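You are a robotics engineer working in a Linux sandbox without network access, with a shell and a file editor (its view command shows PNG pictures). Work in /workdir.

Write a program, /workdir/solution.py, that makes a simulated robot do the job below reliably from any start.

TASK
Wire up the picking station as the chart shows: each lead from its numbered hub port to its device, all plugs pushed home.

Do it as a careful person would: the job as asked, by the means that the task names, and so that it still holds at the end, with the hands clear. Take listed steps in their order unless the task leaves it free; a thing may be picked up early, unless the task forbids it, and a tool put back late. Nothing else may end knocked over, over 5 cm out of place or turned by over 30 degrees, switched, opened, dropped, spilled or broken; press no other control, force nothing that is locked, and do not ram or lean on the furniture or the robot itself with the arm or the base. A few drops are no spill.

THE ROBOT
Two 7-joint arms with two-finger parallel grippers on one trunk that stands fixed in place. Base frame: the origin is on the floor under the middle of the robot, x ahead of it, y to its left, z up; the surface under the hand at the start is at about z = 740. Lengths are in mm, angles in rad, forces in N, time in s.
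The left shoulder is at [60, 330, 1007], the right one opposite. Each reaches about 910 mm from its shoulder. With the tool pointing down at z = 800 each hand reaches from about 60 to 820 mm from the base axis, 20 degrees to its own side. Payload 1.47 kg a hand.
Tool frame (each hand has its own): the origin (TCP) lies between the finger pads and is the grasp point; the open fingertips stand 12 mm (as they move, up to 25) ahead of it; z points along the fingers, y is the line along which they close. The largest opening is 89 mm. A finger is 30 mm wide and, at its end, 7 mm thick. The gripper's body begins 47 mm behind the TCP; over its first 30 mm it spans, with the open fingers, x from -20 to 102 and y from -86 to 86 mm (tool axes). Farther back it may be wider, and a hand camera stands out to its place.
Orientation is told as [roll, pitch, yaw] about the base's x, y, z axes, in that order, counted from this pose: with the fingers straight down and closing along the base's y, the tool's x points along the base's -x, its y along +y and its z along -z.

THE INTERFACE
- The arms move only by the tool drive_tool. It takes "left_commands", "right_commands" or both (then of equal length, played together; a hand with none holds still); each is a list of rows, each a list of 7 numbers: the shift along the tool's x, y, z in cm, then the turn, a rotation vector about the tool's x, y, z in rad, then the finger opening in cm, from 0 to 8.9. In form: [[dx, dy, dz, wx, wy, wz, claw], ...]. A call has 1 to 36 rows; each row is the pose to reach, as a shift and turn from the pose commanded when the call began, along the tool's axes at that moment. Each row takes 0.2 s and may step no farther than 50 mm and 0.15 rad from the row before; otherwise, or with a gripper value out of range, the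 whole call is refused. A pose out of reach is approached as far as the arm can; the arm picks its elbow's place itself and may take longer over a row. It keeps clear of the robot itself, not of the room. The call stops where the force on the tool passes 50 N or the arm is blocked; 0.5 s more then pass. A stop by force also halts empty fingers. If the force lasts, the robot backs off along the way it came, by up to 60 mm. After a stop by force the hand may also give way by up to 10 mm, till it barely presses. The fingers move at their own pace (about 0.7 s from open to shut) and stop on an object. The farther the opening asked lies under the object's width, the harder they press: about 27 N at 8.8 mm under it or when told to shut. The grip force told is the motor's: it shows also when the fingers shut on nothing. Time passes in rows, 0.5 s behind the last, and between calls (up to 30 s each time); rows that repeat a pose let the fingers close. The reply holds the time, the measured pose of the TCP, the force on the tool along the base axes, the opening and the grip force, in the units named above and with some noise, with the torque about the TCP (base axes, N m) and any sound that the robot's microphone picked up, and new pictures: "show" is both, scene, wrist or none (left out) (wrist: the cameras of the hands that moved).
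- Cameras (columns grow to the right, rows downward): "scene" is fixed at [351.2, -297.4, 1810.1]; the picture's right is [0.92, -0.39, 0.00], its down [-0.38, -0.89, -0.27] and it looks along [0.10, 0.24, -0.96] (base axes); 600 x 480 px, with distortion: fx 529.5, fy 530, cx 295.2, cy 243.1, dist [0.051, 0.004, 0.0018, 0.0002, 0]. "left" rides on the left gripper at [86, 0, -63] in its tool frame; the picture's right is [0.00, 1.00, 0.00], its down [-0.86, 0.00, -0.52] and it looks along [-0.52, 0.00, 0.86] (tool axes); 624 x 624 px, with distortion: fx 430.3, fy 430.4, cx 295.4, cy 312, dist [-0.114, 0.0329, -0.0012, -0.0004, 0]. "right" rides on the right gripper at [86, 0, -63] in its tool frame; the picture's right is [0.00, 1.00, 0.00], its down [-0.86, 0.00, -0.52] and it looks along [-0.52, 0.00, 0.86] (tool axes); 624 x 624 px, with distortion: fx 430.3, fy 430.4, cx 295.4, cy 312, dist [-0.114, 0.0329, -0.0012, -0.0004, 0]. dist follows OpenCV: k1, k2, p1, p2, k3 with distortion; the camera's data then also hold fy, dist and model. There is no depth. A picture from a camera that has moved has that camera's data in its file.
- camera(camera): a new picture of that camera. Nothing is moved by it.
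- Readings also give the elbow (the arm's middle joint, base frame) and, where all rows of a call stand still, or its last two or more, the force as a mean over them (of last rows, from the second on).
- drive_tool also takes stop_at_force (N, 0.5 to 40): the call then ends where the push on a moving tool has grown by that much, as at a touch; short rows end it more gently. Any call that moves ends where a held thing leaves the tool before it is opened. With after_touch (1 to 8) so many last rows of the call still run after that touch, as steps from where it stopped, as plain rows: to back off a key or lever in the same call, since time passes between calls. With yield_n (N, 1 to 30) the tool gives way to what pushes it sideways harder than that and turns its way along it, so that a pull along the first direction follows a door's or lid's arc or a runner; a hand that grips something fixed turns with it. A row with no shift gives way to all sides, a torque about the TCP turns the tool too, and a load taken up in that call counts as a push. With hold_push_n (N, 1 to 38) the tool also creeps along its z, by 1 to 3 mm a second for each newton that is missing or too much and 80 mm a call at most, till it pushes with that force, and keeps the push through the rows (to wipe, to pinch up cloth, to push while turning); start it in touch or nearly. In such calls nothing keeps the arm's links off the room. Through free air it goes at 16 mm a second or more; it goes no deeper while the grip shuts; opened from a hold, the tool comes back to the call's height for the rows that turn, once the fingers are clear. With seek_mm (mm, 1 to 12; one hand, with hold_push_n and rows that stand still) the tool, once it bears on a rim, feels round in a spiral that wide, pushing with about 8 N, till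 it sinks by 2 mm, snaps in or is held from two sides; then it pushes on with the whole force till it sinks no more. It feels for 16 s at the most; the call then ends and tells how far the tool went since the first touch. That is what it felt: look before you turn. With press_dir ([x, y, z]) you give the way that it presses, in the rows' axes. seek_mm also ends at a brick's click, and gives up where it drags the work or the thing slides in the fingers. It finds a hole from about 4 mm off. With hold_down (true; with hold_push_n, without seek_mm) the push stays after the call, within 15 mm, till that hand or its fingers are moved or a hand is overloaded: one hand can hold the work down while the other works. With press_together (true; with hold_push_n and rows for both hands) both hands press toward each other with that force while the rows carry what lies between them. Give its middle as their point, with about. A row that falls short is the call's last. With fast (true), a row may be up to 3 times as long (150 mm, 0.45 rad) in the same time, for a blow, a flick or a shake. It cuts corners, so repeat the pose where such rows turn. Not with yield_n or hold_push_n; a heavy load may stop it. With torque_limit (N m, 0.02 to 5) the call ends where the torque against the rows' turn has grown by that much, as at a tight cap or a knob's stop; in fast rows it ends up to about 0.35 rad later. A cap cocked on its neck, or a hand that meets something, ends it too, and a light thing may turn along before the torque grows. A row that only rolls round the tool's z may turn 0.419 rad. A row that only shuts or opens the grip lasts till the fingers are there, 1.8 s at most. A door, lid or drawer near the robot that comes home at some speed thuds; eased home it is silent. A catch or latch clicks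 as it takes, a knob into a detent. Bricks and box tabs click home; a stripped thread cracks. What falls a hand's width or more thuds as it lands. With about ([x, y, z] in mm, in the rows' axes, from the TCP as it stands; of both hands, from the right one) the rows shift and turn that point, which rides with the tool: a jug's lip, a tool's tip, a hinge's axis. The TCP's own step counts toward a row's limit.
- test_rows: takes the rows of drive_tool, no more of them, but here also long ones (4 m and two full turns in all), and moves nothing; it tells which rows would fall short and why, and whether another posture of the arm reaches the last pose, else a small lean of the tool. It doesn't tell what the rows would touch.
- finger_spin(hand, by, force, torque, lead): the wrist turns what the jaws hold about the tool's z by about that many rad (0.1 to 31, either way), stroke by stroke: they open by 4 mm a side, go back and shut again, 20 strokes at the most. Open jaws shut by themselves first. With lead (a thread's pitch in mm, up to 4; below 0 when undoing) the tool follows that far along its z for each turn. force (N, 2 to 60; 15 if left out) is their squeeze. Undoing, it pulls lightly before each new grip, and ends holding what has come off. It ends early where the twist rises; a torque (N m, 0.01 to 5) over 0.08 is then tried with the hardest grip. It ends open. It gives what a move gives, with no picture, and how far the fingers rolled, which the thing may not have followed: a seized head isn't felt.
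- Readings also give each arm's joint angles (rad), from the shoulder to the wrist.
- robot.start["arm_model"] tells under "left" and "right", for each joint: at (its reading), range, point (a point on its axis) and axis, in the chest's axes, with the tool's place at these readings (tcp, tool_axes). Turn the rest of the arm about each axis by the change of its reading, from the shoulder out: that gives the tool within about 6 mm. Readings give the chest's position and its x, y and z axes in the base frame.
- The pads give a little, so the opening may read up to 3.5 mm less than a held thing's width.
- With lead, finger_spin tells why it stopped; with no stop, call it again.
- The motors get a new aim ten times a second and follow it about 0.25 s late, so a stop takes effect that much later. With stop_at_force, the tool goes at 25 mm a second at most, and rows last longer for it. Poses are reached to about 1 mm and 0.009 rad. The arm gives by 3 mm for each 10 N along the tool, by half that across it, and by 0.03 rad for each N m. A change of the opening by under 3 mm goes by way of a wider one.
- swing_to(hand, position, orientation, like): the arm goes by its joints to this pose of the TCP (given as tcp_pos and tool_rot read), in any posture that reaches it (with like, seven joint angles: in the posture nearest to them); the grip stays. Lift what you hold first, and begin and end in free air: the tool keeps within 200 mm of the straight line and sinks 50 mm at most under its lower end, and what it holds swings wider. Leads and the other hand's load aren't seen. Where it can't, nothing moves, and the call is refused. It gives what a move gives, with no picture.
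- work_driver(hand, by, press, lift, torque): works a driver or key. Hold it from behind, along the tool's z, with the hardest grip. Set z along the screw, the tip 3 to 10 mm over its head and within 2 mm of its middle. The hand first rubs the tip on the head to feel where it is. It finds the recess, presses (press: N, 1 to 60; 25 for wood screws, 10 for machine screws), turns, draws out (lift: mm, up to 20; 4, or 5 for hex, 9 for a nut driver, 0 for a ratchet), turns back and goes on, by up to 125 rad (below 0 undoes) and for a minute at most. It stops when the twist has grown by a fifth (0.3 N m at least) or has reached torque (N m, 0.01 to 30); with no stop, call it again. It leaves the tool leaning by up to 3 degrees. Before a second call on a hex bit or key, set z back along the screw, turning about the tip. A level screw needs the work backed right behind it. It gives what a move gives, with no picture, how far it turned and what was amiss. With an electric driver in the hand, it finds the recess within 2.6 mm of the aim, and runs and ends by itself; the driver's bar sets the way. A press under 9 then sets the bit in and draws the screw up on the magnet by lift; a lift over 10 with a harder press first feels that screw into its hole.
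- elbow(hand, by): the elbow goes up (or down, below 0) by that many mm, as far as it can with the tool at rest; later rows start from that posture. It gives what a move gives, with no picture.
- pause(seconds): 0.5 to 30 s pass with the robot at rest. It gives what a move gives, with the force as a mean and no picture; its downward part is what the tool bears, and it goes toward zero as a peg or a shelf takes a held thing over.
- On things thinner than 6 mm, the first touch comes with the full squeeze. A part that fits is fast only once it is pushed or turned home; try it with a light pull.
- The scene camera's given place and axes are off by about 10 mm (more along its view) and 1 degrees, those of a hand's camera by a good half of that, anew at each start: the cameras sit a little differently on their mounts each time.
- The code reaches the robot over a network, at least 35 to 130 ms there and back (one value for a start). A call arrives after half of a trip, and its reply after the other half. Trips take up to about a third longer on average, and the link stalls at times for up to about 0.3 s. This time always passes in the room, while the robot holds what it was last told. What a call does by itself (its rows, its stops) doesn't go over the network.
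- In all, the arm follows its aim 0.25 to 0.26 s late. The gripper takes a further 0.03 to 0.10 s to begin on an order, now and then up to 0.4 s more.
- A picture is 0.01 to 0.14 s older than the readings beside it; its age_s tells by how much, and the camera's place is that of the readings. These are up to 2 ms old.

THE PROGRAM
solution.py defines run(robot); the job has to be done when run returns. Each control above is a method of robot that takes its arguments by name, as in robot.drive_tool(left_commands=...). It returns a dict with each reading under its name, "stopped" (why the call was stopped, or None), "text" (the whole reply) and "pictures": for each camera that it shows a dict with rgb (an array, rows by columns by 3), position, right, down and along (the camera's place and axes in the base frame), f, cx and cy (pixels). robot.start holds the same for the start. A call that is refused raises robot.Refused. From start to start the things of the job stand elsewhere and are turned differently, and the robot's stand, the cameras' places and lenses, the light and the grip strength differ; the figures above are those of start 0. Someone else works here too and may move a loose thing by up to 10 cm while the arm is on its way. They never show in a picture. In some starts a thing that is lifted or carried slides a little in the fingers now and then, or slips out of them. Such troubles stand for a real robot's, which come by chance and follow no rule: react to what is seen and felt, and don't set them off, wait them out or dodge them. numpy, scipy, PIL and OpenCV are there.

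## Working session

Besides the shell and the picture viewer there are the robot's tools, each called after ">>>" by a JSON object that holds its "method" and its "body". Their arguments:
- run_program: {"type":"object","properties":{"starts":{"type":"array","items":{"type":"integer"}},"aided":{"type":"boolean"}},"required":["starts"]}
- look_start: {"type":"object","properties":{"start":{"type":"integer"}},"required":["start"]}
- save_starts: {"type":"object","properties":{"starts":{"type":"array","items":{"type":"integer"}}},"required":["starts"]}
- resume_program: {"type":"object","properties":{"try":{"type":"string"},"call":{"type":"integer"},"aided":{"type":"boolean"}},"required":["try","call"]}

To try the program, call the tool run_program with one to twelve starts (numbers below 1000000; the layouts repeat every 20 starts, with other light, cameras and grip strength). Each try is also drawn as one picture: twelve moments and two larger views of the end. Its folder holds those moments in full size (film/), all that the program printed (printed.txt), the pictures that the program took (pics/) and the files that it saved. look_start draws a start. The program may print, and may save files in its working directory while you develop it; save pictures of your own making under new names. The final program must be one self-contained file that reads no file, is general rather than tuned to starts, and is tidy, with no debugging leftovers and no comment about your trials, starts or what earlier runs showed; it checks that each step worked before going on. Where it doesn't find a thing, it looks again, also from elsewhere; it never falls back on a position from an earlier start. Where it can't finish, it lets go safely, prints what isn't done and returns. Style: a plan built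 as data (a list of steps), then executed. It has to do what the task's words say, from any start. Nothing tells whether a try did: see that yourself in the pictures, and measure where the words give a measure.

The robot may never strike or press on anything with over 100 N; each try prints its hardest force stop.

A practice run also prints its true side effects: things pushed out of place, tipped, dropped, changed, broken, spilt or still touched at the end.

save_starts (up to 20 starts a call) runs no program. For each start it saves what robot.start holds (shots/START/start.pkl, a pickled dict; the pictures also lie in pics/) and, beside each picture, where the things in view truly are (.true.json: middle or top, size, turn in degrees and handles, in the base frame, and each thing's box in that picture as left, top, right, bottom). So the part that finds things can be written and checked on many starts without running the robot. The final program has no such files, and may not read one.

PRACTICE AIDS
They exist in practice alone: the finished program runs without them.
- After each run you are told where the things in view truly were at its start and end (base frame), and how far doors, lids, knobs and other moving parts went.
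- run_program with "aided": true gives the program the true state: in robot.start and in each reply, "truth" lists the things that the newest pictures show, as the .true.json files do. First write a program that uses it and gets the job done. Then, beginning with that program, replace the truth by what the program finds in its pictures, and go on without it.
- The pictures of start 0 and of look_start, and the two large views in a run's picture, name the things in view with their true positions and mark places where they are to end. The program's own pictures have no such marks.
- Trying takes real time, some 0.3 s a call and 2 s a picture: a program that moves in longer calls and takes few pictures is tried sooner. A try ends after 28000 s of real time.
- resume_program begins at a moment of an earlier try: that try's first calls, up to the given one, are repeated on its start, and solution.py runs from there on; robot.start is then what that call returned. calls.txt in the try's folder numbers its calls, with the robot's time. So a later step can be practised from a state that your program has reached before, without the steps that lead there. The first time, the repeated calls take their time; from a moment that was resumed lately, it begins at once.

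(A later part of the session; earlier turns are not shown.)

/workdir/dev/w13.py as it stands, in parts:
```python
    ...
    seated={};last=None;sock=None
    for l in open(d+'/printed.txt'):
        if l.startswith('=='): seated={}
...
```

```bash
cd /workdir/runs; for d in 01[5-9]* 02* 03*; do grep -HE "^[a-zA-Z]" $d/printed.txt | grep -vE ":(station|calibration|seated)" | sed -E 's/\/printed.txt//; s/\[[^]]*\]//; s/stopped in row [0-9]+ \(\w+ hand\): //; s/; the commanded.*//' | cut -c1-170; done | tail -70
```

```text
018_start73:ends  False 22.78276644951843
018_start73:gripped  27.9 [-0.01 -0.08  0.29]
018_start73:slid  27.9 [ 0.1 -0.2  0.7] None
018_start73:ends  True 36.201208469278015
018_start73:gripped  36.8 [-0.04 -0.24  0.05]
018_start73:slid  36.8 [ 0.2 -0.2 -0.1] None
018_start73:ends  False 52.258815370747364
018_start73:gripped  28.2 [-0.03  0.47  1.28]
018_start73:slid  28.2 [ 0.4 -0.3 -0.7] None
018_start73:not reach 2.6016925542026663
018_start73:touch  [-0.5  0.1  0.8] the force on the tool changed by as much as was asked
018_start73:slid  [ 2.  -0.1  2.2] None
019_start86:blue lead: the fingers did not get down beside the plug
019_start86:blue lead: the fingers did not get down beside the plug
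019_start86:red lead: the fingers did not get down beside the plug
020_start100:red lead: the fingers did not get down beside the plug
020_start102:red lead: the fingers did not get down beside the plug
020_start108:green lead: the fingers did not get down beside the plug
020_start108:green lead: the fingers did not get down beside the plug
020_start110:red lead: the left hand did not get to : the force on the tool changed by as much as was asked
023_start105:red lead: the fingers did not get down beside the plug
023_start105:red lead: the fingers did not get down beside the plug
023_start105:red lead: the fingers did not get down beside the plug
023_start105:red lead: the fingers shut to 0 mm, not on the plug's boot
023_start105:no hand gets at the red plug
023_start105:no hand gets at the red plug
023_start105:no hand gets at the red plug
023_start105:no hand gets at the red plug
023_start105:red lead: the fingers shut to 0 mm, not on the plug's ends
023_start105:red lead: the fingers did not get down beside the plug
023_start105:blue lead: the left hand did not get to : the force on the tool changed by as much as was asked
023_start112:green lead: the fingers did not get down beside the plug
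023_start112:green lead: the fingers did not get down beside the plug
023_start112:green lead: the fingers did not get down beside the plug
023_start112:green lead: the left hand did not get to : the force on the tool changed by as much as was asked
023_start112:green lead: the right hand did not get to : the force on the tool changed by as much as was asked
023_start112:green lead: the left hand did not get to : the force on the tool changed by as much as was asked
023_start112:green lead: the left hand did not get to : the force on the tool changed by as much as was asked
023_start112:green lead: the left hand did not get to : the force on the tool changed by as much as was asked
023_start112:blue lead: the fingers shut to 0 mm, not on the plug's boot
023_start112:blue lead: the fingers shut to 0 mm, not on the plug's boot
023_start112:blue lead: the fingers shut to 0 mm, not on the plug's boot
023_start112:green lead: the fingers did not get down beside the plug
023_start112:green lead: the fingers did not get down beside the plug
023_start112:green lead: the left hand did not get to : the force on the tool changed by as much as was asked
023_start112:green lead: the right hand did not get to : the force on the tool changed by as much as was asked
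024_start105:Not done: the red lead is not plugged into HUB 1
024_start105:Not done: the red lead is not plugged into GRIPPER DRIVE
024_start105:Not done: the blue lead is not plugged into HUB 2
025_start105:Not done: the red lead is not plugged into HUB 1
025_start105:Not done: the red lead is not plugged into GRIPPER DRIVE
025_start105:Not done: the blue lead is not plugged into HUB 2
027_start112:green lead: the right hand did not get to : the held thing left the tool
028_start112:no loose green plug was found
028_start112:no loose green plug was found
028_start112:no loose green plug was found
028_start112:no loose green plug was found
028_start112:no loose green plug was found
028_start112:no loose green plug was found
028_start112:no loose green plug was found
028_start112:no loose green plug was found
028_start112:Not done: the green lead is not plugged into HUB 3
028_start112:Not done: the green lead is not plugged into ARM LINK
029_start112:green lead: the fingers did not get down beside the plug
030_start120:red lead: the fingers did not get down beside the plug
030_start122:green lead: the plug did not go into ARM LINK
030_start123:red lead: the left hand did not get to : the force on the tool changed by as much as was asked
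030_start133:yellow lead: the fingers did not get down beside the plug
031_start132:the robot refused swing_to: it found no way there; nothing moved
031_start132:green lead: the fingers did not get down beside the plug
```

```bash
cd /workdir/runs; grep -HE "slipped|left the tool|shut to" */printed.txt | sed -E 's/\/printed.txt//; s/\[[^]]*\]//; s/stopped in row [0-9]+ \(\w+ hand\): //; s/; the commanded.*//' | cut -c1-150 | sort | uniq -c | head -40; ls 031_start132; grep -hE "heard" */printed.txt | awk '{$2="";print}' | sort | uniq -c | sort -rn | head
```

```text
      1 008_start0:red lead: the fingers shut to 0 mm, not on the plug's boot
      1 013_start23:blue lead: the fingers shut to 0 mm, not on the plug's ends
      1 013_start23:orange lead: the fingers shut to 19 mm, not on the plug's sides
      1 013_start23:yellow lead: the fingers shut to 0 mm, not on the plug's ends
      1 013_start25:blue lead: the fingers shut to 19 mm, not on the plug's sides
      1 013_start30:   ! 283 
      1 013_start30:blue lead: the fingers shut to 0 mm, not on the plug's boot
      1 013_start30:blue lead: the fingers shut to 0 mm, not on the plug's sides
      1 013_start30:blue lead: the left hand did not get to : the held thing left the tool
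      1 014_start45:   ! 236 
      1 014_start45:blue lead: the fingers shut to 19 mm, not on the plug's sides
      1 014_start45:blue lead: the left hand did not get to : the held thing left the tool
      1 017_start66:   ! 696 
      1 017_start66:blue lead: the fingers shut to 3 mm, not on the plug's boot
      1 017_start66:blue lead: the plug slipped out of the fingers
      1 017_start66:blue lead: the right hand did not get to : the held thing left the tool
      2 017_start72:green lead: the fingers shut to 21 mm, not on the plug's sides
      1 017_start72:green lead: the fingers shut to 22 mm, not on the plug's sides
      1 017_start79:white lead: the fingers shut to 0 mm, not on the plug's boot
      1 017_start79:white lead: the fingers shut to 1 mm, not on the plug's boot
      1 017_start79:white lead: the fingers shut to 18 mm, not on the plug's sides
      1 017_start79:yellow lead: the fingers shut to 18 mm, not on the plug's sides
      1 017_start79:yellow lead: the fingers shut to 19 mm, not on the plug's sides
      1 023_start105:red lead: the fingers shut to 0 mm, not on the plug's boot
      1 023_start105:red lead: the fingers shut to 0 mm, not on the plug's ends
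      1 023_start112:   ! 465 
      3 023_start112:blue lead: the fingers shut to 0 mm, not on the plug's boot
      1 026_start105:   ! 224 
      1 027_start112:   ! 284 
      1 027_start112:green lead: the right hand did not get to : the held thing left the tool
calls.txt
film
film.png
pics
printed.txt
solution.py
states.txt
trace.txt
    652 heard  snap
      9 heard  pop
      2 heard  thud, thud
      2 heard  pop, thud
      1 out  615.4 -345.3 807.2] [-2.000e-03 -1.200e-02 -3.145e+00] F [-0.22 -0.09 0.05] T [-0.01, 0.0, -0.03] w 16.9 26.8 {'heard': 'pop'}
      1 in  629.9 -254.7 812.1] [-0.005 0.005 0.002] F [-8.45 -0.89 5.64] T [-0.01, 0.12, -0.03] w 16.7 26.7 {'heard': 'snap'}
      1 in  627.7 -344.9 807.5] [-1.000e-03 -1.000e-02 -3.145e+00] F [-0.9 -0.1 -0.4] T [0.03, -0.02, -0.01] w 17.1 26.9 {'heard': 'snap'}
      1 in  627.6 -345.2 807.6] [-2.000e-03 -1.300e-02 -3.142e+00] F [-1.2 0. -0.3] T [-0.01, -0.02, -0.02] w 16.9 26.7 {'heard': 'snap'}
      1 in  626.5 -118.9 806. ] [-0.002 0. 0.003] F [-9.35 -2.07 5.51] T [-0.03, 0.06, -0.02] w 16.6 26.7 {'heard': 'snap'}
      1 heard: 
```

>>> {"method": "run_program", "body": {"starts": [134,135,136,137,138,139,145,146,152]}}

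```text
start 134: the program ran to its end; ended at 659 s after 236 calls; force stops 0; side effects: none; picture: runs/032_start134/film.png
truly, at the start (base frame, mm): blue lead middle [341.0, 364.0, 742.0]; blue plug middle [293.0, 253.0, 746.0], turned 167.0 degrees; blue plug middle [335.0, 243.0, 746.0], turned 167.0 degrees; red lead middle [446.0, 287.0, 742.0]; red plug middle [411.0, 171.0, 746.0], turned 174.0 degrees; red plug middle [454.0, 167.0, 746.0], turned 174.0 degrees; green lead middle [315.0, 43.0, 742.0]; green plug middle [279.0, -74.0, 746.0], turned 173.0 degrees; green plug middle [323.0, -79.0, 746.0], turned 173.0 degrees; orange lead middle [397.0, -124.0, 742.0]; orange plug middle [364.0, -9.0, 746.0], turned 6.0 degrees; orange plug middle [407.0, -4.0, 746.0], turned 6.0 degrees; white lead middle [283.0, -331.0, 742.0]; white plug middle [260.0, -210.0, 746.0], turned 0.0 degrees; white plug middle [304.0, -210.0, 746.0], turned 0.0 degrees; yellow lead middle [481.0, -365.0, 742.0]
truly, at the end (base frame, mm): blue lead middle [450.0, 227.0, 772.0]; blue plug middle [530.0, 69.0, 785.0], turned -90.0 degrees; blue plug middle [530.0, 385.0, 785.0], turned -90.0 degrees; red lead middle [422.0, 206.0, 761.0]; red plug middle [531.0, 115.0, 785.0], turned -90.0 degrees; red plug middle [531.0, 295.0, 785.0], turned -90.0 degrees; green lead middle [421.0, 116.0, 764.0]; green plug middle [532.0, 23.0, 785.0], turned -90.0 degrees; green plug middle [532.0, 205.0, 785.0], turned -90.0 degrees; orange lead middle [417.0, -137.0, 762.0]; orange plug middle [531.0, -69.0, 785.0], turned -90.0 degrees; white lead middle [436.0, -159.0, 769.0]; white plug middle [533.0, -23.0, 785.0], turned -90.0 degrees; white plug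 middle [533.0, -295.0, 785.0], turned -90.0 degrees; yellow lead middle [438.0, -250.0, 763.0]; yellow plug middle [531.0, -115.0, 785.0], turned -90.0 degrees
.     0.     1.8 ] 1.01 2.48 True
  gripped [-0.01 -0.02  0.44  0.   -0.01  0.  ] 16.9 [ 0.08 -0.13  0.08]
   heard 171 snap
  pushed [-0.49 -0.65  0.    0.   -0.01  0.  ] [-1.   0.2 -0.3] snap True
== make_room ('blue',) call 173 t 470.3
  room #174 gr[-222.4, -78.3, 6.5]r0.00p0.00h-100m0.15 gr[-266.1, -73.2, 6.5]r0.00p0.00h-100m0.16
== wire ('blue', ('HUB 2', 'BIN CAMERA')) call 174 t 472.1
  overview #175 bl[-252.2, 253.9, 6.5]r0.00p0.00h-106m0.17
  close #178 bl[-251.7, 253.5, 6.5]r0.00p0.00h-103m0.12
  followed 178 {} 9.9
  grip HUB 2 left sides (-6.5, 0) 27.0 [294.29 260.58 767.56   0.     0.     1.34] 1.21 2.75 True
  gripped [ 0.01  0.02  0.14 -0.    0.   -0.  ] 17.1 [ 0.21 -0.01 -0.15]
   heard 187 snap
  pushed [-0.5  -0.38  0.    0.   -0.   -0.  ] [-2.3 -0.7  1.2] snap True
== make_room ('green',) call 189 t 517.4
  room #190 
== wire ('green', ('HUB 3', 'ARM LINK')) call 190 t 519.0
  swing left [ 379.8   510.1  1080.3     0.01   -0.      3.14] [ 0.4  -0.53 -0.69  2.07 -0.32  1.5  -0.19]
  overview #194 gr[-265.4, -72.0, 6.5]r0.00p0.00h-99m0.17 gr[-221.7, -76.9, 6.5]r0.00p0.00h-99m0.18
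  close #197 gr[-221.7, -77.6, 6.5]r0.00p0.00h-97m0.10 gr[-265.5, -72.8, 6.5]r0.00p0.00h-97m0.13
  followed 197 {} 14.2
  grip ARM LINK left sides (-6.5, 0) 27.0 [323.23 -70.42 767.56   0.     0.     1.45] 1.34 2.72 True
  gripped [-0.13 -0.58  0.24 -0.   -0.01  0.  ] 17.3 [-0.16 -0.07 -0.13]
   heard 208 snap
  pushed [ 0.34 -0.73 -0.1  -0.   -0.01  0.  ] [-3.3  0.2  3.4] snap True
  overview #212 gr[-245.7, -39.5, 6.5]r0.00p0.00h-108m0.16
  close #215 gr[-245.8, -40.5, 6.5]r0.00p0.00h-106m0.11
  followed 217 {} 11.6
  grip HUB 3 left sides (-6.5, 0) 27.0 [300.28 -33.66 767.56   0.     0.     1.29] 1.2 2.82 True
  gripped [ 0.12 -0.64  0.74  0.   -0.    0.  ] 16.9 [0.09 0.11 0.22]
   heard 227 snap
  pushed [ 0.94 -0.47 -0.2  -0.01 -0.01 -0.  ] [-2.5  2.9  0.7] snap True
== inspect () call 229 t 639.5
  inspect {'BIN CAMERA': np.float64(0.0), 'GRIPPER DRIVE': np.float64(0.0), 'ARM LINK': np.float64(-0.25)} 230
  inspect {'HUB 1': np.float64(-0.75), 'HUB 2': np.float64(-0.5), 'HUB 3': np.float64(-0.25)} 231
  inspect {'HUB 6': np.float64(-0.25), 'HUB 5': np.float64(0.0), 'HUB 4': np.float64(0.25)} 233
  inspect {'SIGNAL LAMP': np.float64(-0.25), 'FORCE SENSOR': np.float64(-0.5), 'WRIST CAMERA': np.float64(-0.75)} 234
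== inspect () call 234 t 652.8
== inspect () call 234 t 652.8
== inspect () call 234 t 652.8
== park () call 234 t 652.8
== end () call 236 t 658.9

start 135: the program ran to its end; ended at 688 s after 252 calls; force stops 0; side effects: none; picture: runs/032_start135/film.png
truly, at the start (base frame, mm): blue lead middle [407.0, 239.0, 742.0]; blue plug middle [369.0, 125.0, 746.0], turned 172.0 degrees; blue plug middle [413.0, 119.0, 746.0], turned 172.0 degrees; red lead middle [518.0, 211.0, 742.0]; red plug middle [536.0, 91.0, 746.0], turned -161.0 degrees; red plug middle [578.0, 106.0, 746.0], turned -161.0 degrees; green lead middle [444.0, 23.0, 742.0]; green plug middle [376.0, -79.0, 746.0], turned 157.0 degrees; green plug middle [417.0, -97.0, 746.0], turned 157.0 degrees; orange lead middle [515.0, -166.0, 742.0]; orange plug middle [539.0, -45.0, 746.0], turned -37.0 degrees; orange plug middle [574.0, -72.0, 746.0], turned -37.0 degrees; white lead middle [475.0, -342.0, 742.0]; white plug middle [423.0, -230.0, 746.0], turned 15.0 degrees; white plug middle [466.0, -219.0, 746.0], turned 14.0 degrees; yellow lead middle [501.0, -452.0, 743.0]
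truly, at the end (base frame, mm): blue lead middle [550.0, 126.0, 771.0]; blue plug middle [631.0, -31.0, 785.0], turned -90.0 degrees; blue plug middle [630.0, 285.0, 785.0], turned -89.0 degrees; red lead middle [522.0, 107.0, 761.0]; red plug middle [631.0, 15.0, 785.0], turned -90.0 degrees; red plug middle [631.0, 195.0, 785.0], turned -90.0 degrees; green lead middle [521.0, 16.0, 764.0]; green plug middle [632.0, -76.0, 785.0], turned -90.0 degrees; green plug middle [632.0, 105.0, 785.0], turned -90.0 degrees; orange lead middle [520.0, -252.0, 762.0]; orange plug middle [631.0, -169.0, 785.0], turned -90.0 degrees; white lead middle [536.0, -259.0, 768.0]; white plug middle [633.0, -123.0, 785.0], turned -90.0 degrees; yellow lead middle [538.0, -350.0, 764.0]
  0.   -0.  ] 17.1 [-0.02 -0.13  0.19]
   heard 188 snap
  pushed [-0.3  -0.82  0.   -0.   -0.    0.  ] [-0.8  0.6  0.3] snap True
== make_room ('blue',) call 190 t 504.0
  room #191 gr[-226.5, 4.6, 6.5]r0.00p0.00h-116m0.15
== wire ('blue', ('HUB 2', 'BIN CAMERA')) call 191 t 505.8
  overview #192 bl[-274.0, 223.4, 6.5]r0.00p0.00h-107m0.17
  close #195 bl[-273.8, 224.1, 6.5]r0.00p0.00h-104m0.12
  followed 195 {} 8.7
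  grip HUB 2 left sides (-6.5, 0) 27.0 [372.37 131.14 767.46   0.     0.     1.33] 0.98 2.98 True
  gripped [ 0.13 -0.04  0.14 -0.01 -0.    0.  ] 17.2 [-0.09 -0.09  0.26]
   heard 205 snap
  pushed [-0.78 -0.76  0.1   0.    0.   -0.01] [ 0.3 -1.9 -1.3] snap True
== make_room ('green',) call 207 t 552.8
  room #208 
== wire ('green', ('HUB 3', 'ARM LINK')) call 208 t 554.6
  overview #209 gr[-226.5, 4.6, 6.5]r0.00p0.00h-114m0.13 gr[-266.9, 21.8, 6.5]r0.00p0.00h-117m0.14
  close #213 gr[-227.6, 5.5, 6.5]r0.00p0.00h-113m0.12 gr[-268.2, 22.3, 6.5]r0.00p0.00h-114m0.16
  followed 213 {'red': [188, 272]} 20.6
  grip ARM LINK left sides (-6.5, 0) 27.0 [419.73 -87.63 767.46   0.     0.     1.17] 1.7 3.5 True
  gripped [ 0.57 -0.67  0.44 -0.    0.01  0.  ] 16.9 [-0.07  0.    0.14]
   heard 225 snap
  pushed [-0.78 -1.1  -0.3  -0.   -0.01  0.  ] [-0.3  0.6 -0.5] snap True
  swing left [ 377.3   510.7  1079.5     0.      0.01    3.14] [ 0.44 -0.56 -0.72  2.09 -0.35  1.5  -0.17]
  overview #230 gr[-244.2, 31.0, 6.5]r0.00p0.00h-99m0.21
  close #233 gr[-243.8, 30.9, 6.5]r0.00p0.00h-97m0.14
  followed 233 {} 11.9
  grip HUB 3 right sides (-6.5, 0) 27.0 [401.79 -61.79 767.46   0.     0.     1.45] 1.2 3.03 True
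  gripped [ 0.01 -0.01  0.24  0.   -0.    0.  ] 16.8 [-0.12 -0.3  -0.05]
   heard 241 snap
  pushed [-1.52 -0.17 -0.1   0.01 -0.01 -0.  ] [-0.4  0.5 -0.9] snap True
== inspect () call 243 t 661.9
  swing right [ 379.9  -511.1  1077.7    -0.01    0.     -3.13] [-2.28  0.82  2.24  2.05 -0.61  1.66  0.08]
  inspect {'BIN CAMERA': np.float64(-1.0), 'GRIPPER DRIVE': np.float64(-1.0), 'ARM LINK': np.float64(-1.0)} 246
  inspect {'HUB 1': np.float64(0.0), 'HUB 2': np.float64(0.0), 'HUB 3': np.float64(-0.5)} 248
  inspect {'HUB 6': np.float64(0.0), 'HUB 5': np.float64(0.0), 'HUB 4': np.float64(0.25)} 249
  inspect {'SIGNAL LAMP': np.float64(-0.5), 'FORCE SENSOR': np.float64(0.25), 'WRIST CAMERA': np.float64(0.0)} 250
== inspect () call 250 t 682.3
== inspect () call 250 t 682.3
== inspect () call 250 t 682.3
== park () call 250 t 682.3
== end () call 252 t 688.4

start 136: the program ran to its end; ended at 672 s after 232 calls; force stops 0; side effects: none; picture: runs/032_start136/film.png
truly, at the start (base frame, mm): blue lead middle [375.0, 207.0, 742.0]; blue plug middle [338.0, 92.0, 746.0], turned 173.0 degrees; blue plug middle [381.0, 86.0, 746.0], turned 173.0 degrees; red lead middle [417.0, 317.0, 742.0]; red plug middle [457.0, 203.0, 746.0], turned -150.0 degrees; red plug middle [495.0, 225.0, 746.0], turned -150.0 degrees; green lead middle [402.0, 17.0, 742.0]; green plug middle [424.0, -77.0, 746.0], turned 174.0 degrees; green plug middle [468.0, -82.0, 746.0], turned 174.0 degrees; orange lead middle [510.0, -95.0, 742.0]; orange plug middle [480.0, 22.0, 746.0], turned 4.0 degrees; orange plug middle [524.0, 25.0, 746.0], turned 4.0 degrees; white lead middle [337.0, -314.0, 742.0]; white plug middle [338.0, -191.0, 746.0], turned -11.0 degrees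; white plug middle [381.0, -199.0, 746.0], turned -11.0 degrees; yellow lead middle [526.0, -405.0, 742.0]
truly, at the end (base frame, mm): blue lead middle [500.0, 177.0, 772.0]; blue plug middle [580.0, 19.0, 785.0], turned -90.0 degrees; blue plug middle [580.0, 335.0, 785.0], turned -90.0 degrees; red lead middle [472.0, 156.0, 761.0]; red plug middle [581.0, 65.0, 785.0], turned -90.0 degrees; red plug middle [581.0, 245.0, 785.0], turned -90.0 degrees; green lead middle [475.0, 48.0, 763.0]; green plug middle [582.0, -27.0, 784.0], turned -90.0 degrees; green plug middle [582.0, 155.0, 785.0], turned -90.0 degrees; orange lead middle [467.0, -187.0, 761.0]; orange plug middle [580.0, -119.0, 785.0], turned -90.0 degrees; orange plug middle [580.0, -255.0, 784.0], turned -90.0 degrees; white lead middle [486.0, -208.0, 768.0]; white plug middle [583.0, -73.0, 785.0], turned -90.0 degrees; white plug middle [583.0, -345.0, 785.0], turned -90.0 degrees; yellow lead middle [488.0, -300.0, 763.0]
   0.     2.19] 1.12 2.81 True
  gripped [-0.1  -0.76  0.23  0.01 -0.   -0.  ] 17.1 [ 0.06 -0.29  0.07]
   heard 168 snap
  pushed [ 0.61  0.11 -0.4  -0.   -0.01 -0.  ] [-0.5  0.   0.4] snap True
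== make_room ('blue',) call 170 t 488.8
  room #171 gr[-170.4, -25.5, 6.5]r0.00p0.00h-99m0.14 gr[-126.8, -30.1, 6.5]r0.00p0.00h-97m0.17
== wire ('blue', ('HUB 2', 'BIN CAMERA')) call 171 t 490.6
  overview #172 bl[-258.2, 142.5, 6.5]r0.00p0.00h-101m0.16
  close #175 bl[-256.9, 141.5, 6.5]r0.00p0.00h-98m0.13
  followed 176 {} 10.7
  grip HUB 2 left sides (-6.5, 0) 27.0 [337.51  97.84 767.57   0.     0.     1.44] 0.95 2.72 True
  gripped [-0.01 -0.04  0.03  0.    0.01  0.  ] 17.0 [ 0.22  0.   -0.08]
   heard 185 snap
  pushed [ 2.89  0.02  0.5   0.   -0.02 -0.01] [-2.4 -1.7 -3. ] snap True
== make_room ('green',) call 187 t 540.9
  room #188 
== wire ('green', ('HUB 3', 'ARM LINK')) call 188 t 542.7
  overview #189 gr[-126.9, -30.4, 6.5]r0.00p0.00h-97m0.16 gr[-170.6, -25.6, 6.5]r0.00p0.00h-99m0.16
  swing left [ 381.4   510.4  1079.8     0.      0.      3.14] [ 0.46 -0.56 -0.73  2.07 -0.36  1.5  -0.16]
  close #194 gr[-170.2, -27.5, 6.5]r0.00p0.00h-97m0.11 gr[-126.5, -31.9, 6.5]r0.00p0.00h-96m0.11
  followed 194 {} 15.5
  grip ARM LINK left sides (-6.5, 0) 27.0 [467.75 -75.33 767.57   0.     0.     1.47] 1.66 3.24 True
  gripped [ 0.05 -0.27  0.83  0.    0.    0.  ] 17.3 [-0.15  0.22  0.25]
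   heard 204 snap
  pushed [ 3.58 -0.48 -0.5  -0.01 -0.   -0.  ] [-0.8 -0.2 -0.5] snap True
  overview #208 gr[-167.3, -26.8, 6.5]r0.00p0.00h-110m0.14
  close #211 gr[-168.3, -26.8, 6.5]r0.00p0.00h-109m0.11
  followed 213 {} 12.7
  grip HUB 3 left sides (-6.5, 0) 27.0 [427.42 -70.81 767.57   0.     0.     1.24] 1.56 3.41 True
  gripped [ 0.08  0.11 -0.67 -0.01 -0.   -0.  ] 16.9 [ 0.04  0.04 -0.01]
   heard 223 snap
  pushed [ 3.52 -0.29  0.    0.   -0.01 -0.  ] [-0.5 -0.2 -0.8] snap True
== inspect () call 225 t 652.3
  inspect {'BIN CAMERA': np.float64(-0.25), 'GRIPPER DRIVE': np.float64(0.0), 'ARM LINK': np.float64(-0.25)} 226
  inspect {'HUB 1': np.float64(0.25), 'HUB 2': np.float64(0.25), 'HUB 3': np.float64(0.5)} 227
  inspect {'HUB 6': np.float64(-0.75), 'HUB 5': np.float64(-0.75), 'HUB 4': np.float64(-1.0)} 229
  inspect {'SIGNAL LAMP': np.float64(-1.0), 'FORCE SENSOR': np.float64(-0.75), 'WRIST CAMERA': np.float64(-0.75)} 230
== inspect () call 230 t 665.8
== inspect () call 230 t 665.8
== inspect () call 230 t 665.8
== park () call 230 t 665.8
== end () call 232 t 672.0

start 137: the program ran to its end; ended at 789 s after 287 calls; force stops 0; side effects: none; picture: runs/032_start137/film.png
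truly, at the start (base frame, mm): blue lead middle [392.0, 313.0, 742.0]; blue plug middle [360.0, 196.0, 746.0], turned 175.0 degrees; blue plug middle [403.0, 193.0, 746.0], turned 175.0 degrees; red lead middle [456.0, 235.0, 742.0]; red plug middle [399.0, 126.0, 746.0], turned 168.0 degrees; red plug middle [442.0, 117.0, 746.0], turned 168.0 degrees; green lead middle [341.0, 41.0, 742.0]; green plug middle [340.0, -82.0, 746.0], turned -170.0 degrees; green plug middle [383.0, -74.0, 746.0], turned -170.0 degrees; orange lead middle [489.0, 10.0, 742.0]; orange plug middle [481.0, 130.0, 746.0], turned -7.0 degrees; orange plug middle [525.0, 125.0, 746.0], turned -7.0 degrees; white lead middle [334.0, -423.0, 742.0]; white plug middle [338.0, -300.0, 746.0], turned -12.0 degrees; white plug middle [381.0, -309.0, 746.0], turned -12.0 degrees; yellow lead middle [556.0, -372.0, 742.0]
truly, at the end (base frame, mm): blue lead middle [500.0, 177.0, 772.0]; blue plug middle [580.0, 19.0, 785.0], turned -90.0 degrees; red lead middle [472.0, 160.0, 762.0]; red plug middle [581.0, 65.0, 785.0], turned -90.0 degrees; green lead middle [471.0, 66.0, 765.0]; green plug middle [582.0, -26.0, 786.0], turned -90.0 degrees; green plug middle [582.0, 155.0, 785.0], turned -90.0 degrees; orange lead middle [468.0, -187.0, 761.0]; orange plug middle [581.0, -119.0, 785.0], turned -90.0 degrees; orange plug middle [581.0, -255.0, 785.0], turned -90.0 degrees; white lead middle [486.0, -208.0, 769.0]; white plug middle [583.0, -73.0, 785.0], turned -90.0 degrees; white plug middle [583.0, -345.0, 785.0], turned -90.0 degrees; yellow lead middle [488.0, -298.0, 763.0]; yellow plug middle [581.0, -165.0, 785.0], turned -90.0 degrees; yellow plug middle [581.0, -435.0, 785.0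], turned -90.0 degrees
5.39 767.54   0.     0.     1.54] 1.05 2.75 True
  gripped [0.27 1.01 0.06 0.   0.   0.  ] 17.2 [-0.07 -0.07  0.04]
   heard 220 snap
  pushed [-0.55 -0.48 -0.3   0.   -0.   -0.  ] [-3.2 -0.6  2.3] snap True
== make_room ('blue',) call 222 t 592.2
  room #223 gr[-211.4, -22.1, 6.5]r0.00p0.00h-81m0.20 gr[-254.5, -29.6, 6.5]r0.00p0.00h-83m0.21
== wire ('blue', ('HUB 2', 'BIN CAMERA')) call 223 t 594.1
  overview #224 bl[-231.0, 263.2, 6.5]r0.00p0.00h-96m0.20
  close #227 bl[-230.9, 262.5, 6.5]r0.00p0.00h-94m0.12
  followed 227 {} 9.4
  grip HUB 2 left sides (-6.5, 0) 27.0 [364.13 220.1  767.54   0.     0.     1.51] 0.82 2.59 True
  gripped [-0.23 -0.2   0.36  0.    0.   -0.01] 17.1 [0.1  0.22 0.02]
   heard 235 snap
  pushed [-0.65 -0.86  0.2  -0.   -0.   -0.  ] [-0.6  0.9 -0.4] snap True
== make_room ('green',) call 237 t 637.2
  swing left [ 377.8   512.8  1079.3     0.01    0.01    3.15] [ 1.01 -0.99 -0.91  2.03 -0.73  1.78  0.21]
  room #240 
== wire ('green', ('HUB 3', 'ARM LINK')) call 240 t 646.9
  overview #241 gr[-211.4, -22.2, 6.5]r0.00p0.00h-82m0.19 gr[-254.4, -29.6, 6.5]r0.00p0.00h-83m0.21
  close #245 gr[-212.3, -22.2, 6.5]r0.00p0.00h-80m0.11 gr[-255.2, -29.9, 6.5]r0.00p0.00h-81m0.13
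  followed 245 {} 16.1
  grip ARM LINK left sides (-6.5, 0) 27.0 [380.89 -65.08 767.54   0.     0.     1.75] 1.44 3.02 True
  gripped [ 0.91 -0.02 -0.64  0.   -0.   -0.01] 17.1 [ 0.16 -0.16 -0.02]
   heard 257 snap
  pushed [-1.01 -0.5  -0.1   0.   -0.01 -0.  ] [-1.5  0.9  1.9] snap True
  overview #261 gr[-251.7, -27.6, 6.5]r0.00p0.00h-101m0.17
  close #264 gr[-251.7, -28.9, 6.5]r0.00p0.00h-99m0.12
  followed 266 {} 12.2
  grip HUB 3 right sides (-6.5, 0) 27.0 [343.61 -71.56 767.54   0.     0.     1.42] 1.03 2.78 True
  gripped [ 0.49  0.06  0.36  0.   -0.    0.  ] 17.2 [ 0.24 -0.01  0.52]
   heard 277 snap
  pushed [ 0.13 -0.14  0.8   0.   -0.01  0.  ] [-1.5  0.   0.1] snap True
== inspect () call 279 t 764.7
  inspect {'BIN CAMERA': np.float64(-0.25), 'GRIPPER DRIVE': np.float64(-0.5), 'ARM LINK': np.float64(-0.5)} 281
  inspect {'HUB 1': np.float64(-0.5), 'HUB 2': np.float64(-0.5), 'HUB 3': np.float64(-0.5)} 282
  inspect {'HUB 6': np.float64(0.0), 'HUB 5': np.float64(0.0), 'HUB 4': np.float64(0.0)} 284
  inspect {'SIGNAL LAMP': np.float64(-0.25), 'FORCE SENSOR': np.float64(0.0), 'WRIST CAMERA': np.float64(0.0)} 285
== inspect () call 285 t 783.3
== inspect () call 285 t 783.3
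== inspect () call 285 t 783.3
== park () call 285 t 783.3
== end () call 287 t 789.4

start 138: the program ran to its end; ended at 730 s after 256 calls; force stops 0; side effects: none; picture: runs/032_start138/film.png
truly, at the start (base frame, mm): blue lead middle [360.0, 263.0, 742.0]; blue plug middle [336.0, 144.0, 746.0], turned 179.0 degrees; blue plug middle [380.0, 144.0, 746.0], turned 179.0 degrees; red lead middle [558.0, 286.0, 742.0]; red plug middle [501.0, 184.0, 746.0], turned 152.0 degrees; red plug middle [540.0, 164.0, 746.0], turned 152.0 degrees; green lead middle [356.0, -43.0, 742.0]; green plug middle [379.0, -163.0, 746.0], turned -159.0 degrees; green plug middle [420.0, -148.0, 746.0], turned -159.0 degrees; orange lead middle [460.0, -45.0, 742.0]; orange plug middle [461.0, 76.0, 746.0], turned -11.0 degrees; orange plug middle [504.0, 67.0, 746.0], turned -11.0 degrees; white lead middle [443.0, -513.0, 742.0]; white plug middle [381.0, -407.0, 746.0], turned 20.0 degrees; white plug middle [422.0, -392.0, 746.0], turned 20.0 degrees; yellow lead middle [453.0, -434.0, 745.0]
truly, at the end (base frame, mm): blue lead middle [500.0, 127.0, 772.0]; blue plug middle [581.0, -31.0, 785.0], turned -90.0 degrees; blue plug middle [580.0, 285.0, 785.0], turned -90.0 degrees; red lead middle [472.0, 99.0, 761.0]; red plug middle [581.0, 15.0, 785.0], turned -90.0 degrees; red plug middle [581.0, 195.0, 785.0], turned -90.0 degrees; green lead middle [471.0, 16.0, 764.0]; green plug middle [583.0, -77.0, 785.0], turned -90.0 degrees; green plug middle [582.0, 105.0, 785.0], turned -90.0 degrees; orange lead middle [468.0, -240.0, 762.0]; orange plug middle [581.0, -169.0, 785.0], turned -90.0 degrees; orange plug middle [581.0,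 -305.0, 785.0], turned -90.0 degrees; white lead middle [486.0, -259.0, 769.0]; white plug middle [583.0, -123.0, 785.0], turned -90.0 degrees; white plug middle [583.0, -395.0, 785.0], turned -90.0 degrees; yellow lead middle [488.0, -352.0, 763.0]
95 t 543.4
  room #196 gr[-176.9, -47.5, 6.5]r0.00p0.00h-71m0.17 gr[-216.6, -62.4, 6.5]r0.00p0.00h-73m0.19
== wire ('blue', ('HUB 2', 'BIN CAMERA')) call 196 t 545.2
  overview #197 bl[-256.6, 243.4, 6.5]r0.00p0.00h-101m0.20
  close #200 bl[-257.6, 243.5, 6.5]r0.00p0.00h-98m0.13
  followed 200 {} 11.0
  grip HUB 2 left sides (-6.5, 0) 27.0 [337.47 149.87 767.39   0.     0.     1.44] 0.85 2.71 True
  gripped [-0.27  0.03  0.51  0.    0.   -0.  ] 17.2 [-0.18  0.02  0.06]
   heard 209 snap
  pushed [ 0.42 -0.4   0.   -0.   -0.    0.  ] [-1.3  0.5  0. ] snap True
== make_room ('green',) call 211 t 590.9
  room #212 
== wire ('green', ('HUB 3', 'ARM LINK')) call 212 t 592.7
  swing left [ 381.3   507.7  1082.     -0.      0.      3.14] [ 0.98 -0.92 -0.91  2.02 -0.69  1.74  0.17]
  overview #216 gr[-175.6, -48.6, 6.5]r0.00p0.00h-70m0.15 gr[-215.2, -63.2, 6.5]r0.00p0.00h-71m0.17
  close #219 gr[-176.6, -49.1, 6.5]r0.00p0.00h-69m0.12 gr[-216.4, -63.7, 6.5]r0.00p0.00h-70m0.12
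  followed 219 {} 13.3
  grip ARM LINK right sides (-6.5, 0) 27.0 [ 415.59 -142.91  767.39    0.      0.      1.94] 1.09 3.1 True
  gripped [ 0.11 -0.09 -0.19  0.   -0.    0.  ] 17.2 [ 0.14 -0.16  0.03]
   heard 227 snap
  pushed [ 2.66  0.08 -0.2   0.   -0.01  0.  ] [-1.  -0.5 -0.5] snap True
  overview #230 gr[-212.1, -60.9, 6.5]r0.00p0.00h-92m0.14
  close #233 gr[-213.2, -60.9, 6.5]r0.00p0.00h-90m0.12
  followed 234 {} 13.6
  grip HUB 3 right sides (-6.5, 0) 27.0 [ 381.3  -154.26  767.39    0.      0.      1.58] 0.97 2.65 True
  swing right [ 381.4  -512.7  1080.     -0.      0.     -3.14] [-2.15  0.94  2.22  2.02 -0.7   1.75  0.18]
  gripped [ 0.7  -0.54  0.11 -0.    0.    0.  ] 17.0 [-0.14 -0.09  0.  ]
   heard 245 snap
  pushed [ 1.73  0.37 -0.2   0.   -0.    0.  ] [-1.   0.6 -0.5] snap True
== inspect () call 247 t 703.1
  swing right [ 377.4  -508.8  1076.7    -0.01    0.01   -3.14] [-2.21  0.91  2.24  2.05 -0.67  1.71  0.16]
  inspect {'BIN CAMERA': np.float64(-0.5), 'GRIPPER DRIVE': np.float64(0.0), 'ARM LINK': np.float64(0.0)} 250
  inspect {'HUB 1': np.float64(-1.5), 'HUB 2': np.float64(-1.5), 'HUB 3': np.float64(-1.25)} 252
  inspect {'HUB 6': np.float64(-1.0), 'HUB 5': np.float64(-0.75), 'HUB 4': np.float64(-1.0)} 253
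  inspect {'SIGNAL LAMP': np.float64(-0.75), 'FORCE SENSOR': np.float64(-0.5), 'WRIST CAMERA': np.float64(-0.75)} 254
== inspect () call 254 t 723.4
== inspect () call 254 t 723.4
== inspect () call 254 t 723.4
== park () call 254 t 723.4
== end () call 256 t 729.6

start 139: the program ran to its end; ended at 677 s after 235 calls; force stops 0; side effects: none; picture: runs/032_start139/film.png
truly, at the start (base frame, mm): blue lead middle [312.0, 251.0, 742.0]; blue plug middle [314.0, 130.0, 746.0], turned -168.0 degrees; blue plug middle [357.0, 139.0, 746.0], turned -169.0 degrees; red lead middle [379.0, 157.0, 743.0]; red plug middle [404.0, 36.0, 746.0], turned -144.0 degrees; red plug middle [439.0, 62.0, 746.0], turned -144.0 degrees; green lead middle [332.0, -116.0, 742.0]; green plug middle [308.0, -237.0, 746.0], turned 179.0 degrees; green plug middle [352.0, -237.0, 746.0], turned 179.0 degrees; orange lead middle [407.0, -167.0, 742.0]; orange plug middle [408.0, -45.0, 746.0], turned -15.0 degrees; orange plug middle [451.0, -57.0, 746.0], turned -15.0 degrees; white lead middle [349.0, -465.0, 742.0]; white plug middle [318.0, -345.0, 746.0], turned 4.0 degrees; white plug middle [362.0, -342.0, 746.0], turned 4.0 degrees; yellow lead middle [518.0, -396.0, 742.0]
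truly, at the end (base frame, mm): blue lead middle [450.0, 77.0, 771.0]; blue plug middle [531.0, -81.0, 785.0], turned -90.0 degrees; blue plug middle [530.0, 235.0, 785.0], turned -90.0 degrees; red lead middle [424.0, 66.0, 762.0]; red plug middle [531.0, -35.0, 785.0], turned -90.0 degrees; red plug middle [531.0, 145.0, 785.0], turned -90.0 degrees; green lead middle [421.0, -34.0, 764.0]; green plug middle [533.0, -127.0, 785.0], turned -90.0 degrees; green plug middle [532.0, 55.0, 785.0], turned -90.0 degrees; orange lead middle [418.0, -292.0, 762.0]; orange plug middle [531.0, -219.0, 785.0], turned -90.0 degrees; orange plug middle [531.0, -355.0, 785.0], turned -90.0 degrees; white lead middle [436.0, -309.0, 769.0]; white plug middle [533.0, -173.0, 785.0], turned -90.0 degrees; white plug middle [533.0, -445.0, 785.0], turned -90.0 degrees; yellow lead middle [438.0, -396.0, 763.0]
 1.23 2.97 True
  gripped [ 0.04  0.87  0.16  0.    0.   -0.  ] 17.5 [ 0.08 -0.12 -0.07]
   heard 177 snap
  pushed [ 0.27 -0.23  0.1  -0.   -0.    0.  ] [-0.1 -0.7 -0.5] snap True
== make_room ('blue',) call 179 t 505.2
  room #180 gr[-201.0, -36.7, 6.5]r0.00p0.00h-88m0.17 gr[-236.1, -68.3, 6.5]r0.00p0.00h-82m0.18
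== wire ('blue', ('HUB 2', 'BIN CAMERA')) call 180 t 507.0
  overview #181 bl[-229.0, 277.7, 6.5]r0.00p0.00h-93m0.17
  close #184 bl[-228.9, 278.1, 6.5]r0.00p0.00h-91m0.12
  followed 184 {} 9.5
  grip HUB 2 left sides (-6.5, 0) 27.0 [316.29 135.01 767.64   0.     0.     1.55] 0.82 2.65 True
  gripped [-0.69 -0.11  0.36  0.    0.    0.01] 17.0 [ 0.03 -0.19  0.14]
   heard 191 snap
  pushed [-0.37 -0.94 -0.1  -0.   -0.01 -0.  ] [-1.   0.  -0.1] snap True
== make_room ('green',) call 193 t 549.9
  room #195 
== wire ('green', ('HUB 3', 'ARM LINK')) call 195 t 557.2
  overview #197 gr[-201.5, -34.9, 6.5]r0.00p0.00h-86m0.17 gr[-236.2, -66.6, 6.5]r0.00p0.00h-81m0.20
  close #200 gr[-200.7, -35.2, 6.5]r0.00p0.00h-85m0.12 gr[-235.8, -67.3, 6.5]r0.00p0.00h-80m0.12
  followed 200 {} 14.0
  grip ARM LINK right sides (-6.5, 0) 27.0 [ 344.11 -178.43  767.64    0.      0.      1.65] 0.82 2.6 True
  gripped [ 0.49 -0.17  0.26  0.   -0.    0.  ] 17.0 [ 0.04  0.01 -0.05]
   heard 207 snap
  pushed [-0.64 -0.12  0.2   0.   -0.01  0.  ] [ 0.  -1.   0.6] snap True
  overview #211 gr[-231.2, -49.8, 6.5]r0.00p0.00h-101m0.16
  close #214 gr[-230.3, -50.4, 6.5]r0.00p0.00h-99m0.11
  followed 215 {} 10.7
  grip HUB 3 right sides (-6.5, 0) 27.0 [ 316.11 -193.88  767.64    0.      0.      1.41] 0.71 2.17 True
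  gripped [-0.41 -0.72  0.46  0.    0.    0.  ] 16.8 [ 0.16 -0.01  0.03]
   heard 224 snap
  pushed [-1.76 -0.03 -0.1  -0.   -0.    0.  ] [-1.7 -0.2 -0.1] snap True
== inspect () call 226 t 654.0
  inspect {'BIN CAMERA': np.float64(-0.25), 'GRIPPER DRIVE': np.float64(-0.25), 'ARM LINK': np.float64(-0.75)} 228
  inspect {'HUB 1': np.float64(-0.5), 'HUB 2': np.float64(-0.25), 'HUB 3': np.float64(-0.5)} 230
  inspect {'HUB 6': np.float64(-0.75), 'HUB 5': np.float64(-0.25), 'HUB 4': np.float64(-0.25)} 231
  inspect {'SIGNAL LAMP': np.float64(-0.25), 'FORCE SENSOR': np.float64(0.0), 'WRIST CAMERA': np.float64(-0.25)} 232
== inspect () call 232 t 669.9
== inspect () call 232 t 669.9
== inspect () call 232 t 669.9
== park () call 232 t 669.9
  swing right [ 380.   -509.8  1079.5    -0.      0.01   -3.14] [-1.52 -0.58  0.75  2.08  0.39  1.51 -0.89]
== end () call 235 t 677.4

start 145: the program ran to its end; ended at 829 s after 319 calls; force stops 0; side effects: none; picture: runs/032_start145/film.png
truly, at the start (base frame, mm): blue lead middle [365.0, 232.0, 743.0]; blue plug middle [318.0, 119.0, 746.0], turned 169.0 degrees; blue plug middle [361.0, 114.0, 746.0], turned 172.0 degrees; red lead middle [417.0, 298.0, 743.0]; red plug middle [435.0, 179.0, 747.0], turned -162.0 degrees; red plug middle [454.0, 186.0, 746.0], turned -170.0 degrees; green lead middle [323.0, 16.0, 742.0]; green plug middle [313.0, -105.0, 746.0], turned -178.0 degrees; green plug middle [344.0, -104.0, 746.0], turned 174.0 degrees; orange lead middle [422.0, -56.0, 742.0]; orange plug middle [460.0, 59.0, 746.0], turned -29.0 degrees; orange plug middle [498.0, 37.0, 746.0], turned -29.0 degrees; white lead middle [346.0, -362.0, 742.0]; white plug middle [293.0, -250.0,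 746.0], turned 15.0 degrees; white plug middle [335.0, -239.0, 746.0], turned 15.0 degrees; yellow lead middle [505.0, -426.0, 742.0]
truly, at the end (base frame, mm): blue lead middle [455.0, 179.0, 775.0]; blue plug middle [530.0, 19.0, 785.0], turned -90.0 degrees; blue plug middle [530.0, 335.0, 785.0], turned -89.0 degrees; red lead middle [468.0, 193.0, 766.0]; red plug middle [531.0, 65.0, 785.0], turned -90.0 degrees; green lead middle [421.0, 64.0, 765.0]; green plug middle [533.0, -26.0, 785.0], turned -90.0 degrees; green plug middle [532.0, 155.0, 785.0], turned -90.0 degrees; orange lead middle [417.0, -186.0, 761.0]; orange plug middle [530.0, -119.0, 784.0], turned -90.0 degrees; orange plug middle [531.0, -255.0, 785.0], turned -90.0 degrees; white lead middle [436.0, -209.0, 769.0]; white plug middle [533.0, -73.0, 785.0], turned -90.0 degrees; white plug middle [533.0, -345.0, 785.0], turned -90.0 degrees; yellow lead middle [438.0, -300.0, 763.0]; yellow plug middle [531.0, -165.0, 785.0], turned -90.0 degrees
ripped [ 0.22 -0.79 -0.53 -0.   -0.   -0.  ] 17.0 [-0.25 -0.17 -0.03]
   heard 243 snap
  pushed [-0.88 -0.33  0.1  -0.   -0.01 -0.  ] [-0.9  0.1  0.1] snap True
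== make_room ('green',) call 245 t 636.1
  room #246 
== wire ('green', ('HUB 3', 'ARM LINK')) call 246 t 637.6
  overview #249 gr[-201.0, -49.8, 6.5]r0.00p0.00h-98m0.13 gr[-232.2, -51.0, 6.5]r0.00p0.00h-90m0.16
  close #252 gr[-200.7, -50.9, 6.5]r0.00p0.00h-96m0.11 gr[-232.4, -52.2, 6.5]r0.00p0.00h-89m0.12 or[-152.4, -99.0, 11.8]r-1.42p-0.11h6m0.42
  followed 252 {} 13.3
  grip ARM LINK left sides (-6.5, 0) 22 [345.48 -89.98 770.08   0.     0.17   1.47] 2.48 3.9 True
  gripped [-0.58 -0.12 -0.18 -0.    0.01  0.  ] 17.0 [-0.14  0.6   2.47]
   heard 264 snap
  pushed [-2.39 -0.65  0.2  -0.   -0.01 -0.  ] [-1.8 -0.4  1.3] snap True
  swing left [ 380.4   508.2  1081.      0.      0.      3.14] [ 0.61 -0.63 -0.81  2.06 -0.44  1.55 -0.08]
  overview #269 gr[-227.8, -35.8, 6.5]r0.00p0.00h-102m0.15
  close #272 gr[-227.8, -36.4, 6.5]r0.00p0.00h-100m0.11
  followed 274 {} 11.6
  grip HUB 3 right sides (-6.5, 0) 27.0 [318.37 -79.34 767.63   0.     0.     1.4 ] 0.95 2.56 True
  gripped [ 0.43  0.44  0.07  0.01 -0.    0.  ] 17.3 [0.13 0.03 0.08]
   heard 286 snap
  pushed [-1.75 -0.08 -0.2   0.01 -0.    0.01] [-0.8  0.  -0.9] snap True
== inspect () call 288 t 759.8
  inspect {'BIN CAMERA': np.float64(-0.5), 'GRIPPER DRIVE': np.float64(-0.25), 'ARM LINK': np.float64(-0.75)} 290
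  inspect {'HUB 1': np.float64(-0.75), 'HUB 2': np.float64(-0.75), 'HUB 3': np.float64(-0.75)} 291
  inspect {'HUB 6': np.float64(-0.5), 'HUB 5': np.float64(0.5), 'HUB 4': np.float64(0.25)} 293
  pressed again HUB 5 True [ 0.38  0.05  0.28  0.   -0.01 -0.  ] [-1.3 -0.5  0.7]
  inspect {'SIGNAL LAMP': np.float64(0.0), 'FORCE SENSOR': np.float64(0.25), 'WRIST CAMERA': np.float64(1.25)} 302
  pressed again WRIST CAMERA True [ 0.32 -0.15 -0.12  0.   -0.    0.  ] [-1.3  0.4 -0.4]
== inspect () call 311 t 806.0
  inspect {'BIN CAMERA': np.float64(-0.5), 'GRIPPER DRIVE': np.float64(-0.25), 'ARM LINK': np.float64(-0.75)} 313
  inspect {'HUB 1': np.float64(-0.5), 'HUB 2': np.float64(-0.5), 'HUB 3': np.float64(-0.75)} 314
  inspect {'HUB 6': np.float64(0.0), 'HUB 5': np.float64(0.5), 'HUB 4': np.float64(0.5)} 316
  inspect {'SIGNAL LAMP': np.float64(-0.25), 'FORCE SENSOR': np.float64(-0.25), 'WRIST CAMERA': np.float64(0.0)} 317
== inspect () call 317 t 822.4
== inspect () call 317 t 822.4
== park () call 317 t 822.4
== end () call 319 t 828.8

start 146: the program ran to its end; ended at 824 s after 315 calls; force stops 0; side effects: none; picture: runs/032_start146/film.png
truly, at the start (base frame, mm): blue lead middle [292.0, 169.0, 744.0]; blue plug middle [233.0, 60.0, 746.0], turned 158.0 degrees; blue plug middle [260.0, 60.0, 746.0], turned 153.0 degrees; red lead middle [353.0, 234.0, 743.0]; red plug middle [335.0, 115.0, 747.0], turned 180.0 degrees; red plug middle [372.0, 116.0, 746.0], turned 180.0 degrees; green lead middle [230.0, -113.0, 742.0]; green plug middle [249.0, -234.0, 746.0], turned -161.0 degrees; green plug middle [291.0, -220.0, 746.0], turned -161.0 degrees; orange lead middle [332.0, -197.0, 742.0]; orange plug middle [333.0, -74.0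, 746.0], turned -26.0 degrees; orange plug middle [373.0, -93.0, 746.0], turned -26.0 degrees; white lead middle [312.0, -444.0, 742.0]; white plug middle [266.0, -329.0, 746.0], turned 11.0 degrees; white plug middle [310.0, -321.0, 746.0], turned 11.0 degrees; yellow lead middle [422.0, -388.0, 742.0]
truly, at the end (base frame, mm): blue lead middle [412.0, 121.0, 773.0]; blue plug middle [480.0, 285.0, 785.0], turned -89.0 degrees; red lead middle [402.0, 127.0, 763.0]; red plug middle [481.0, 195.0, 785.0], turned -90.0 degrees; green lead middle [371.0, 17.0, 764.0]; green plug middle [482.0, 105.0, 785.0], turned -90.0 degrees; orange lead middle [370.0, -253.0, 762.0]; orange plug middle [481.0, -305.0, 785.0], turned -90.0 degrees; white lead middle [386.0, -259.0, 769.0]; white plug middle [483.0, -395.0, 785.0], turned -90.0 degrees; yellow lead middle [388.0, -355.0, 763.0]; yellow plug middle [481.0, -485.0, 785.0], turned -90.0 degrees
B 1 left sides (-6.5, 0) 27.0 [362.82 155.93 767.75   0.     0.     1.44] 0.91 2.41 True
  gripped [-0.82  0.47  0.35  0.   -0.    0.  ] 17.3 [ 0.04 -0.06  0.06]
   heard 246 snap
  pushed [ 0.8   0.4  -0.1   0.   -0.01 -0.  ] [-1.5  1.2  0.2] snap True
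== make_room ('blue',) call 248 t 638.1
  room #249 gr[-168.8, -1.8, 6.5]r0.00p0.00h-35m0.17
== wire ('blue', ('HUB 2', 'BIN CAMERA')) call 249 t 640.0
  overview #250 bl[-261.3, 82.5, 6.5]r0.00p0.00h-143m0.17
  close #255 bl[-261.0, 82.0, 6.5]r0.00p0.00h-140m0.10
  followed 255 {'red': [239]} 28.2
  grip HUB 2 left sides (-6.5, 0) 27.0 [237.9  -14.97 767.75   0.     0.     0.7 ] 1.04 2.64 True
  gripped [ 0.1  -0.53  0.65 -0.01  0.01  0.  ] 16.8 [-0.08 -0.12  0.13]
   heard 268 snap
  pushed [ 1.46  0.41  0.   -0.   -0.    0.  ] [-3.3  3.2  3.3] snap True
== make_room ('green',) call 270 t 701.9
  room #271 
== wire ('green', ('HUB 3', 'ARM LINK')) call 271 t 703.8
  overview #272 gr[-169.4, -2.1, 6.5]r0.00p0.00h-34m0.15 gr[-246.5, -123.6, 6.5]r0.00p0.00h-65m0.16
  swing left [ 381.6   509.2  1076.5     0.01   -0.      3.14] [ 0.76 -0.73 -0.88  2.06 -0.53  1.6   0.01]
  close #277 gr[-168.4, -3.8, 6.5]r0.00p0.00h-32m0.12
  followed 277 {} 11.7
  grip ARM LINK right sides (-6.5, 0) 27.0 [ 320.28 -101.17  767.75    0.      0.      2.58] 0.9 2.66 True
  gripped [ 0.12 -0.03  0.15 -0.    0.    0.  ] 17.5 [ 0.   -0.03  0.12]
   heard 289 snap
  pushed [ 1.32  1.08 -0.2   0.01 -0.01  0.  ] [-1.3  0.4  0. ] snap True
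  overview #292 gr[-218.8, -60.7, 6.5]r0.00p0.00h-103m0.19
  close #295 gr[-219.8, -60.8, 6.5]r0.00p0.00h-99m0.11
  followed 295 {} 19.6
  grip HUB 3 right sides (-6.5, 0) 27.0 [ 275.54 -155.39  767.75    0.      0.      1.41] 0.67 2.05 True
  gripped [-0.44  0.29  0.15 -0.    0.   -0.  ] 17.1 [-0.21 -0.21  0.9 ]
   heard 305 snap
  pushed [ 2.33  0.92  0.1   0.01 -0.01  0.  ] [-1.8  0.6  0. ] snap True
== inspect () call 307 t 802.4
  inspect {'BIN CAMERA': np.float64(-0.25), 'GRIPPER DRIVE': np.float64(-0.25), 'ARM LINK': np.float64(-0.25)} 309
  inspect {'HUB 1': np.float64(-1.25), 'HUB 2': np.float64(-1.0), 'HUB 3': np.float64(-1.25)} 311
  inspect {'HUB 6': np.float64(-0.75), 'HUB 5': np.float64(-1.0), 'HUB 4': np.float64(-0.75)} 312
  inspect {'SIGNAL LAMP': np.float64(-0.5), 'FORCE SENSOR': np.float64(-0.25), 'WRIST CAMERA': np.float64(-0.25)} 313
== inspect () call 313 t 818.7
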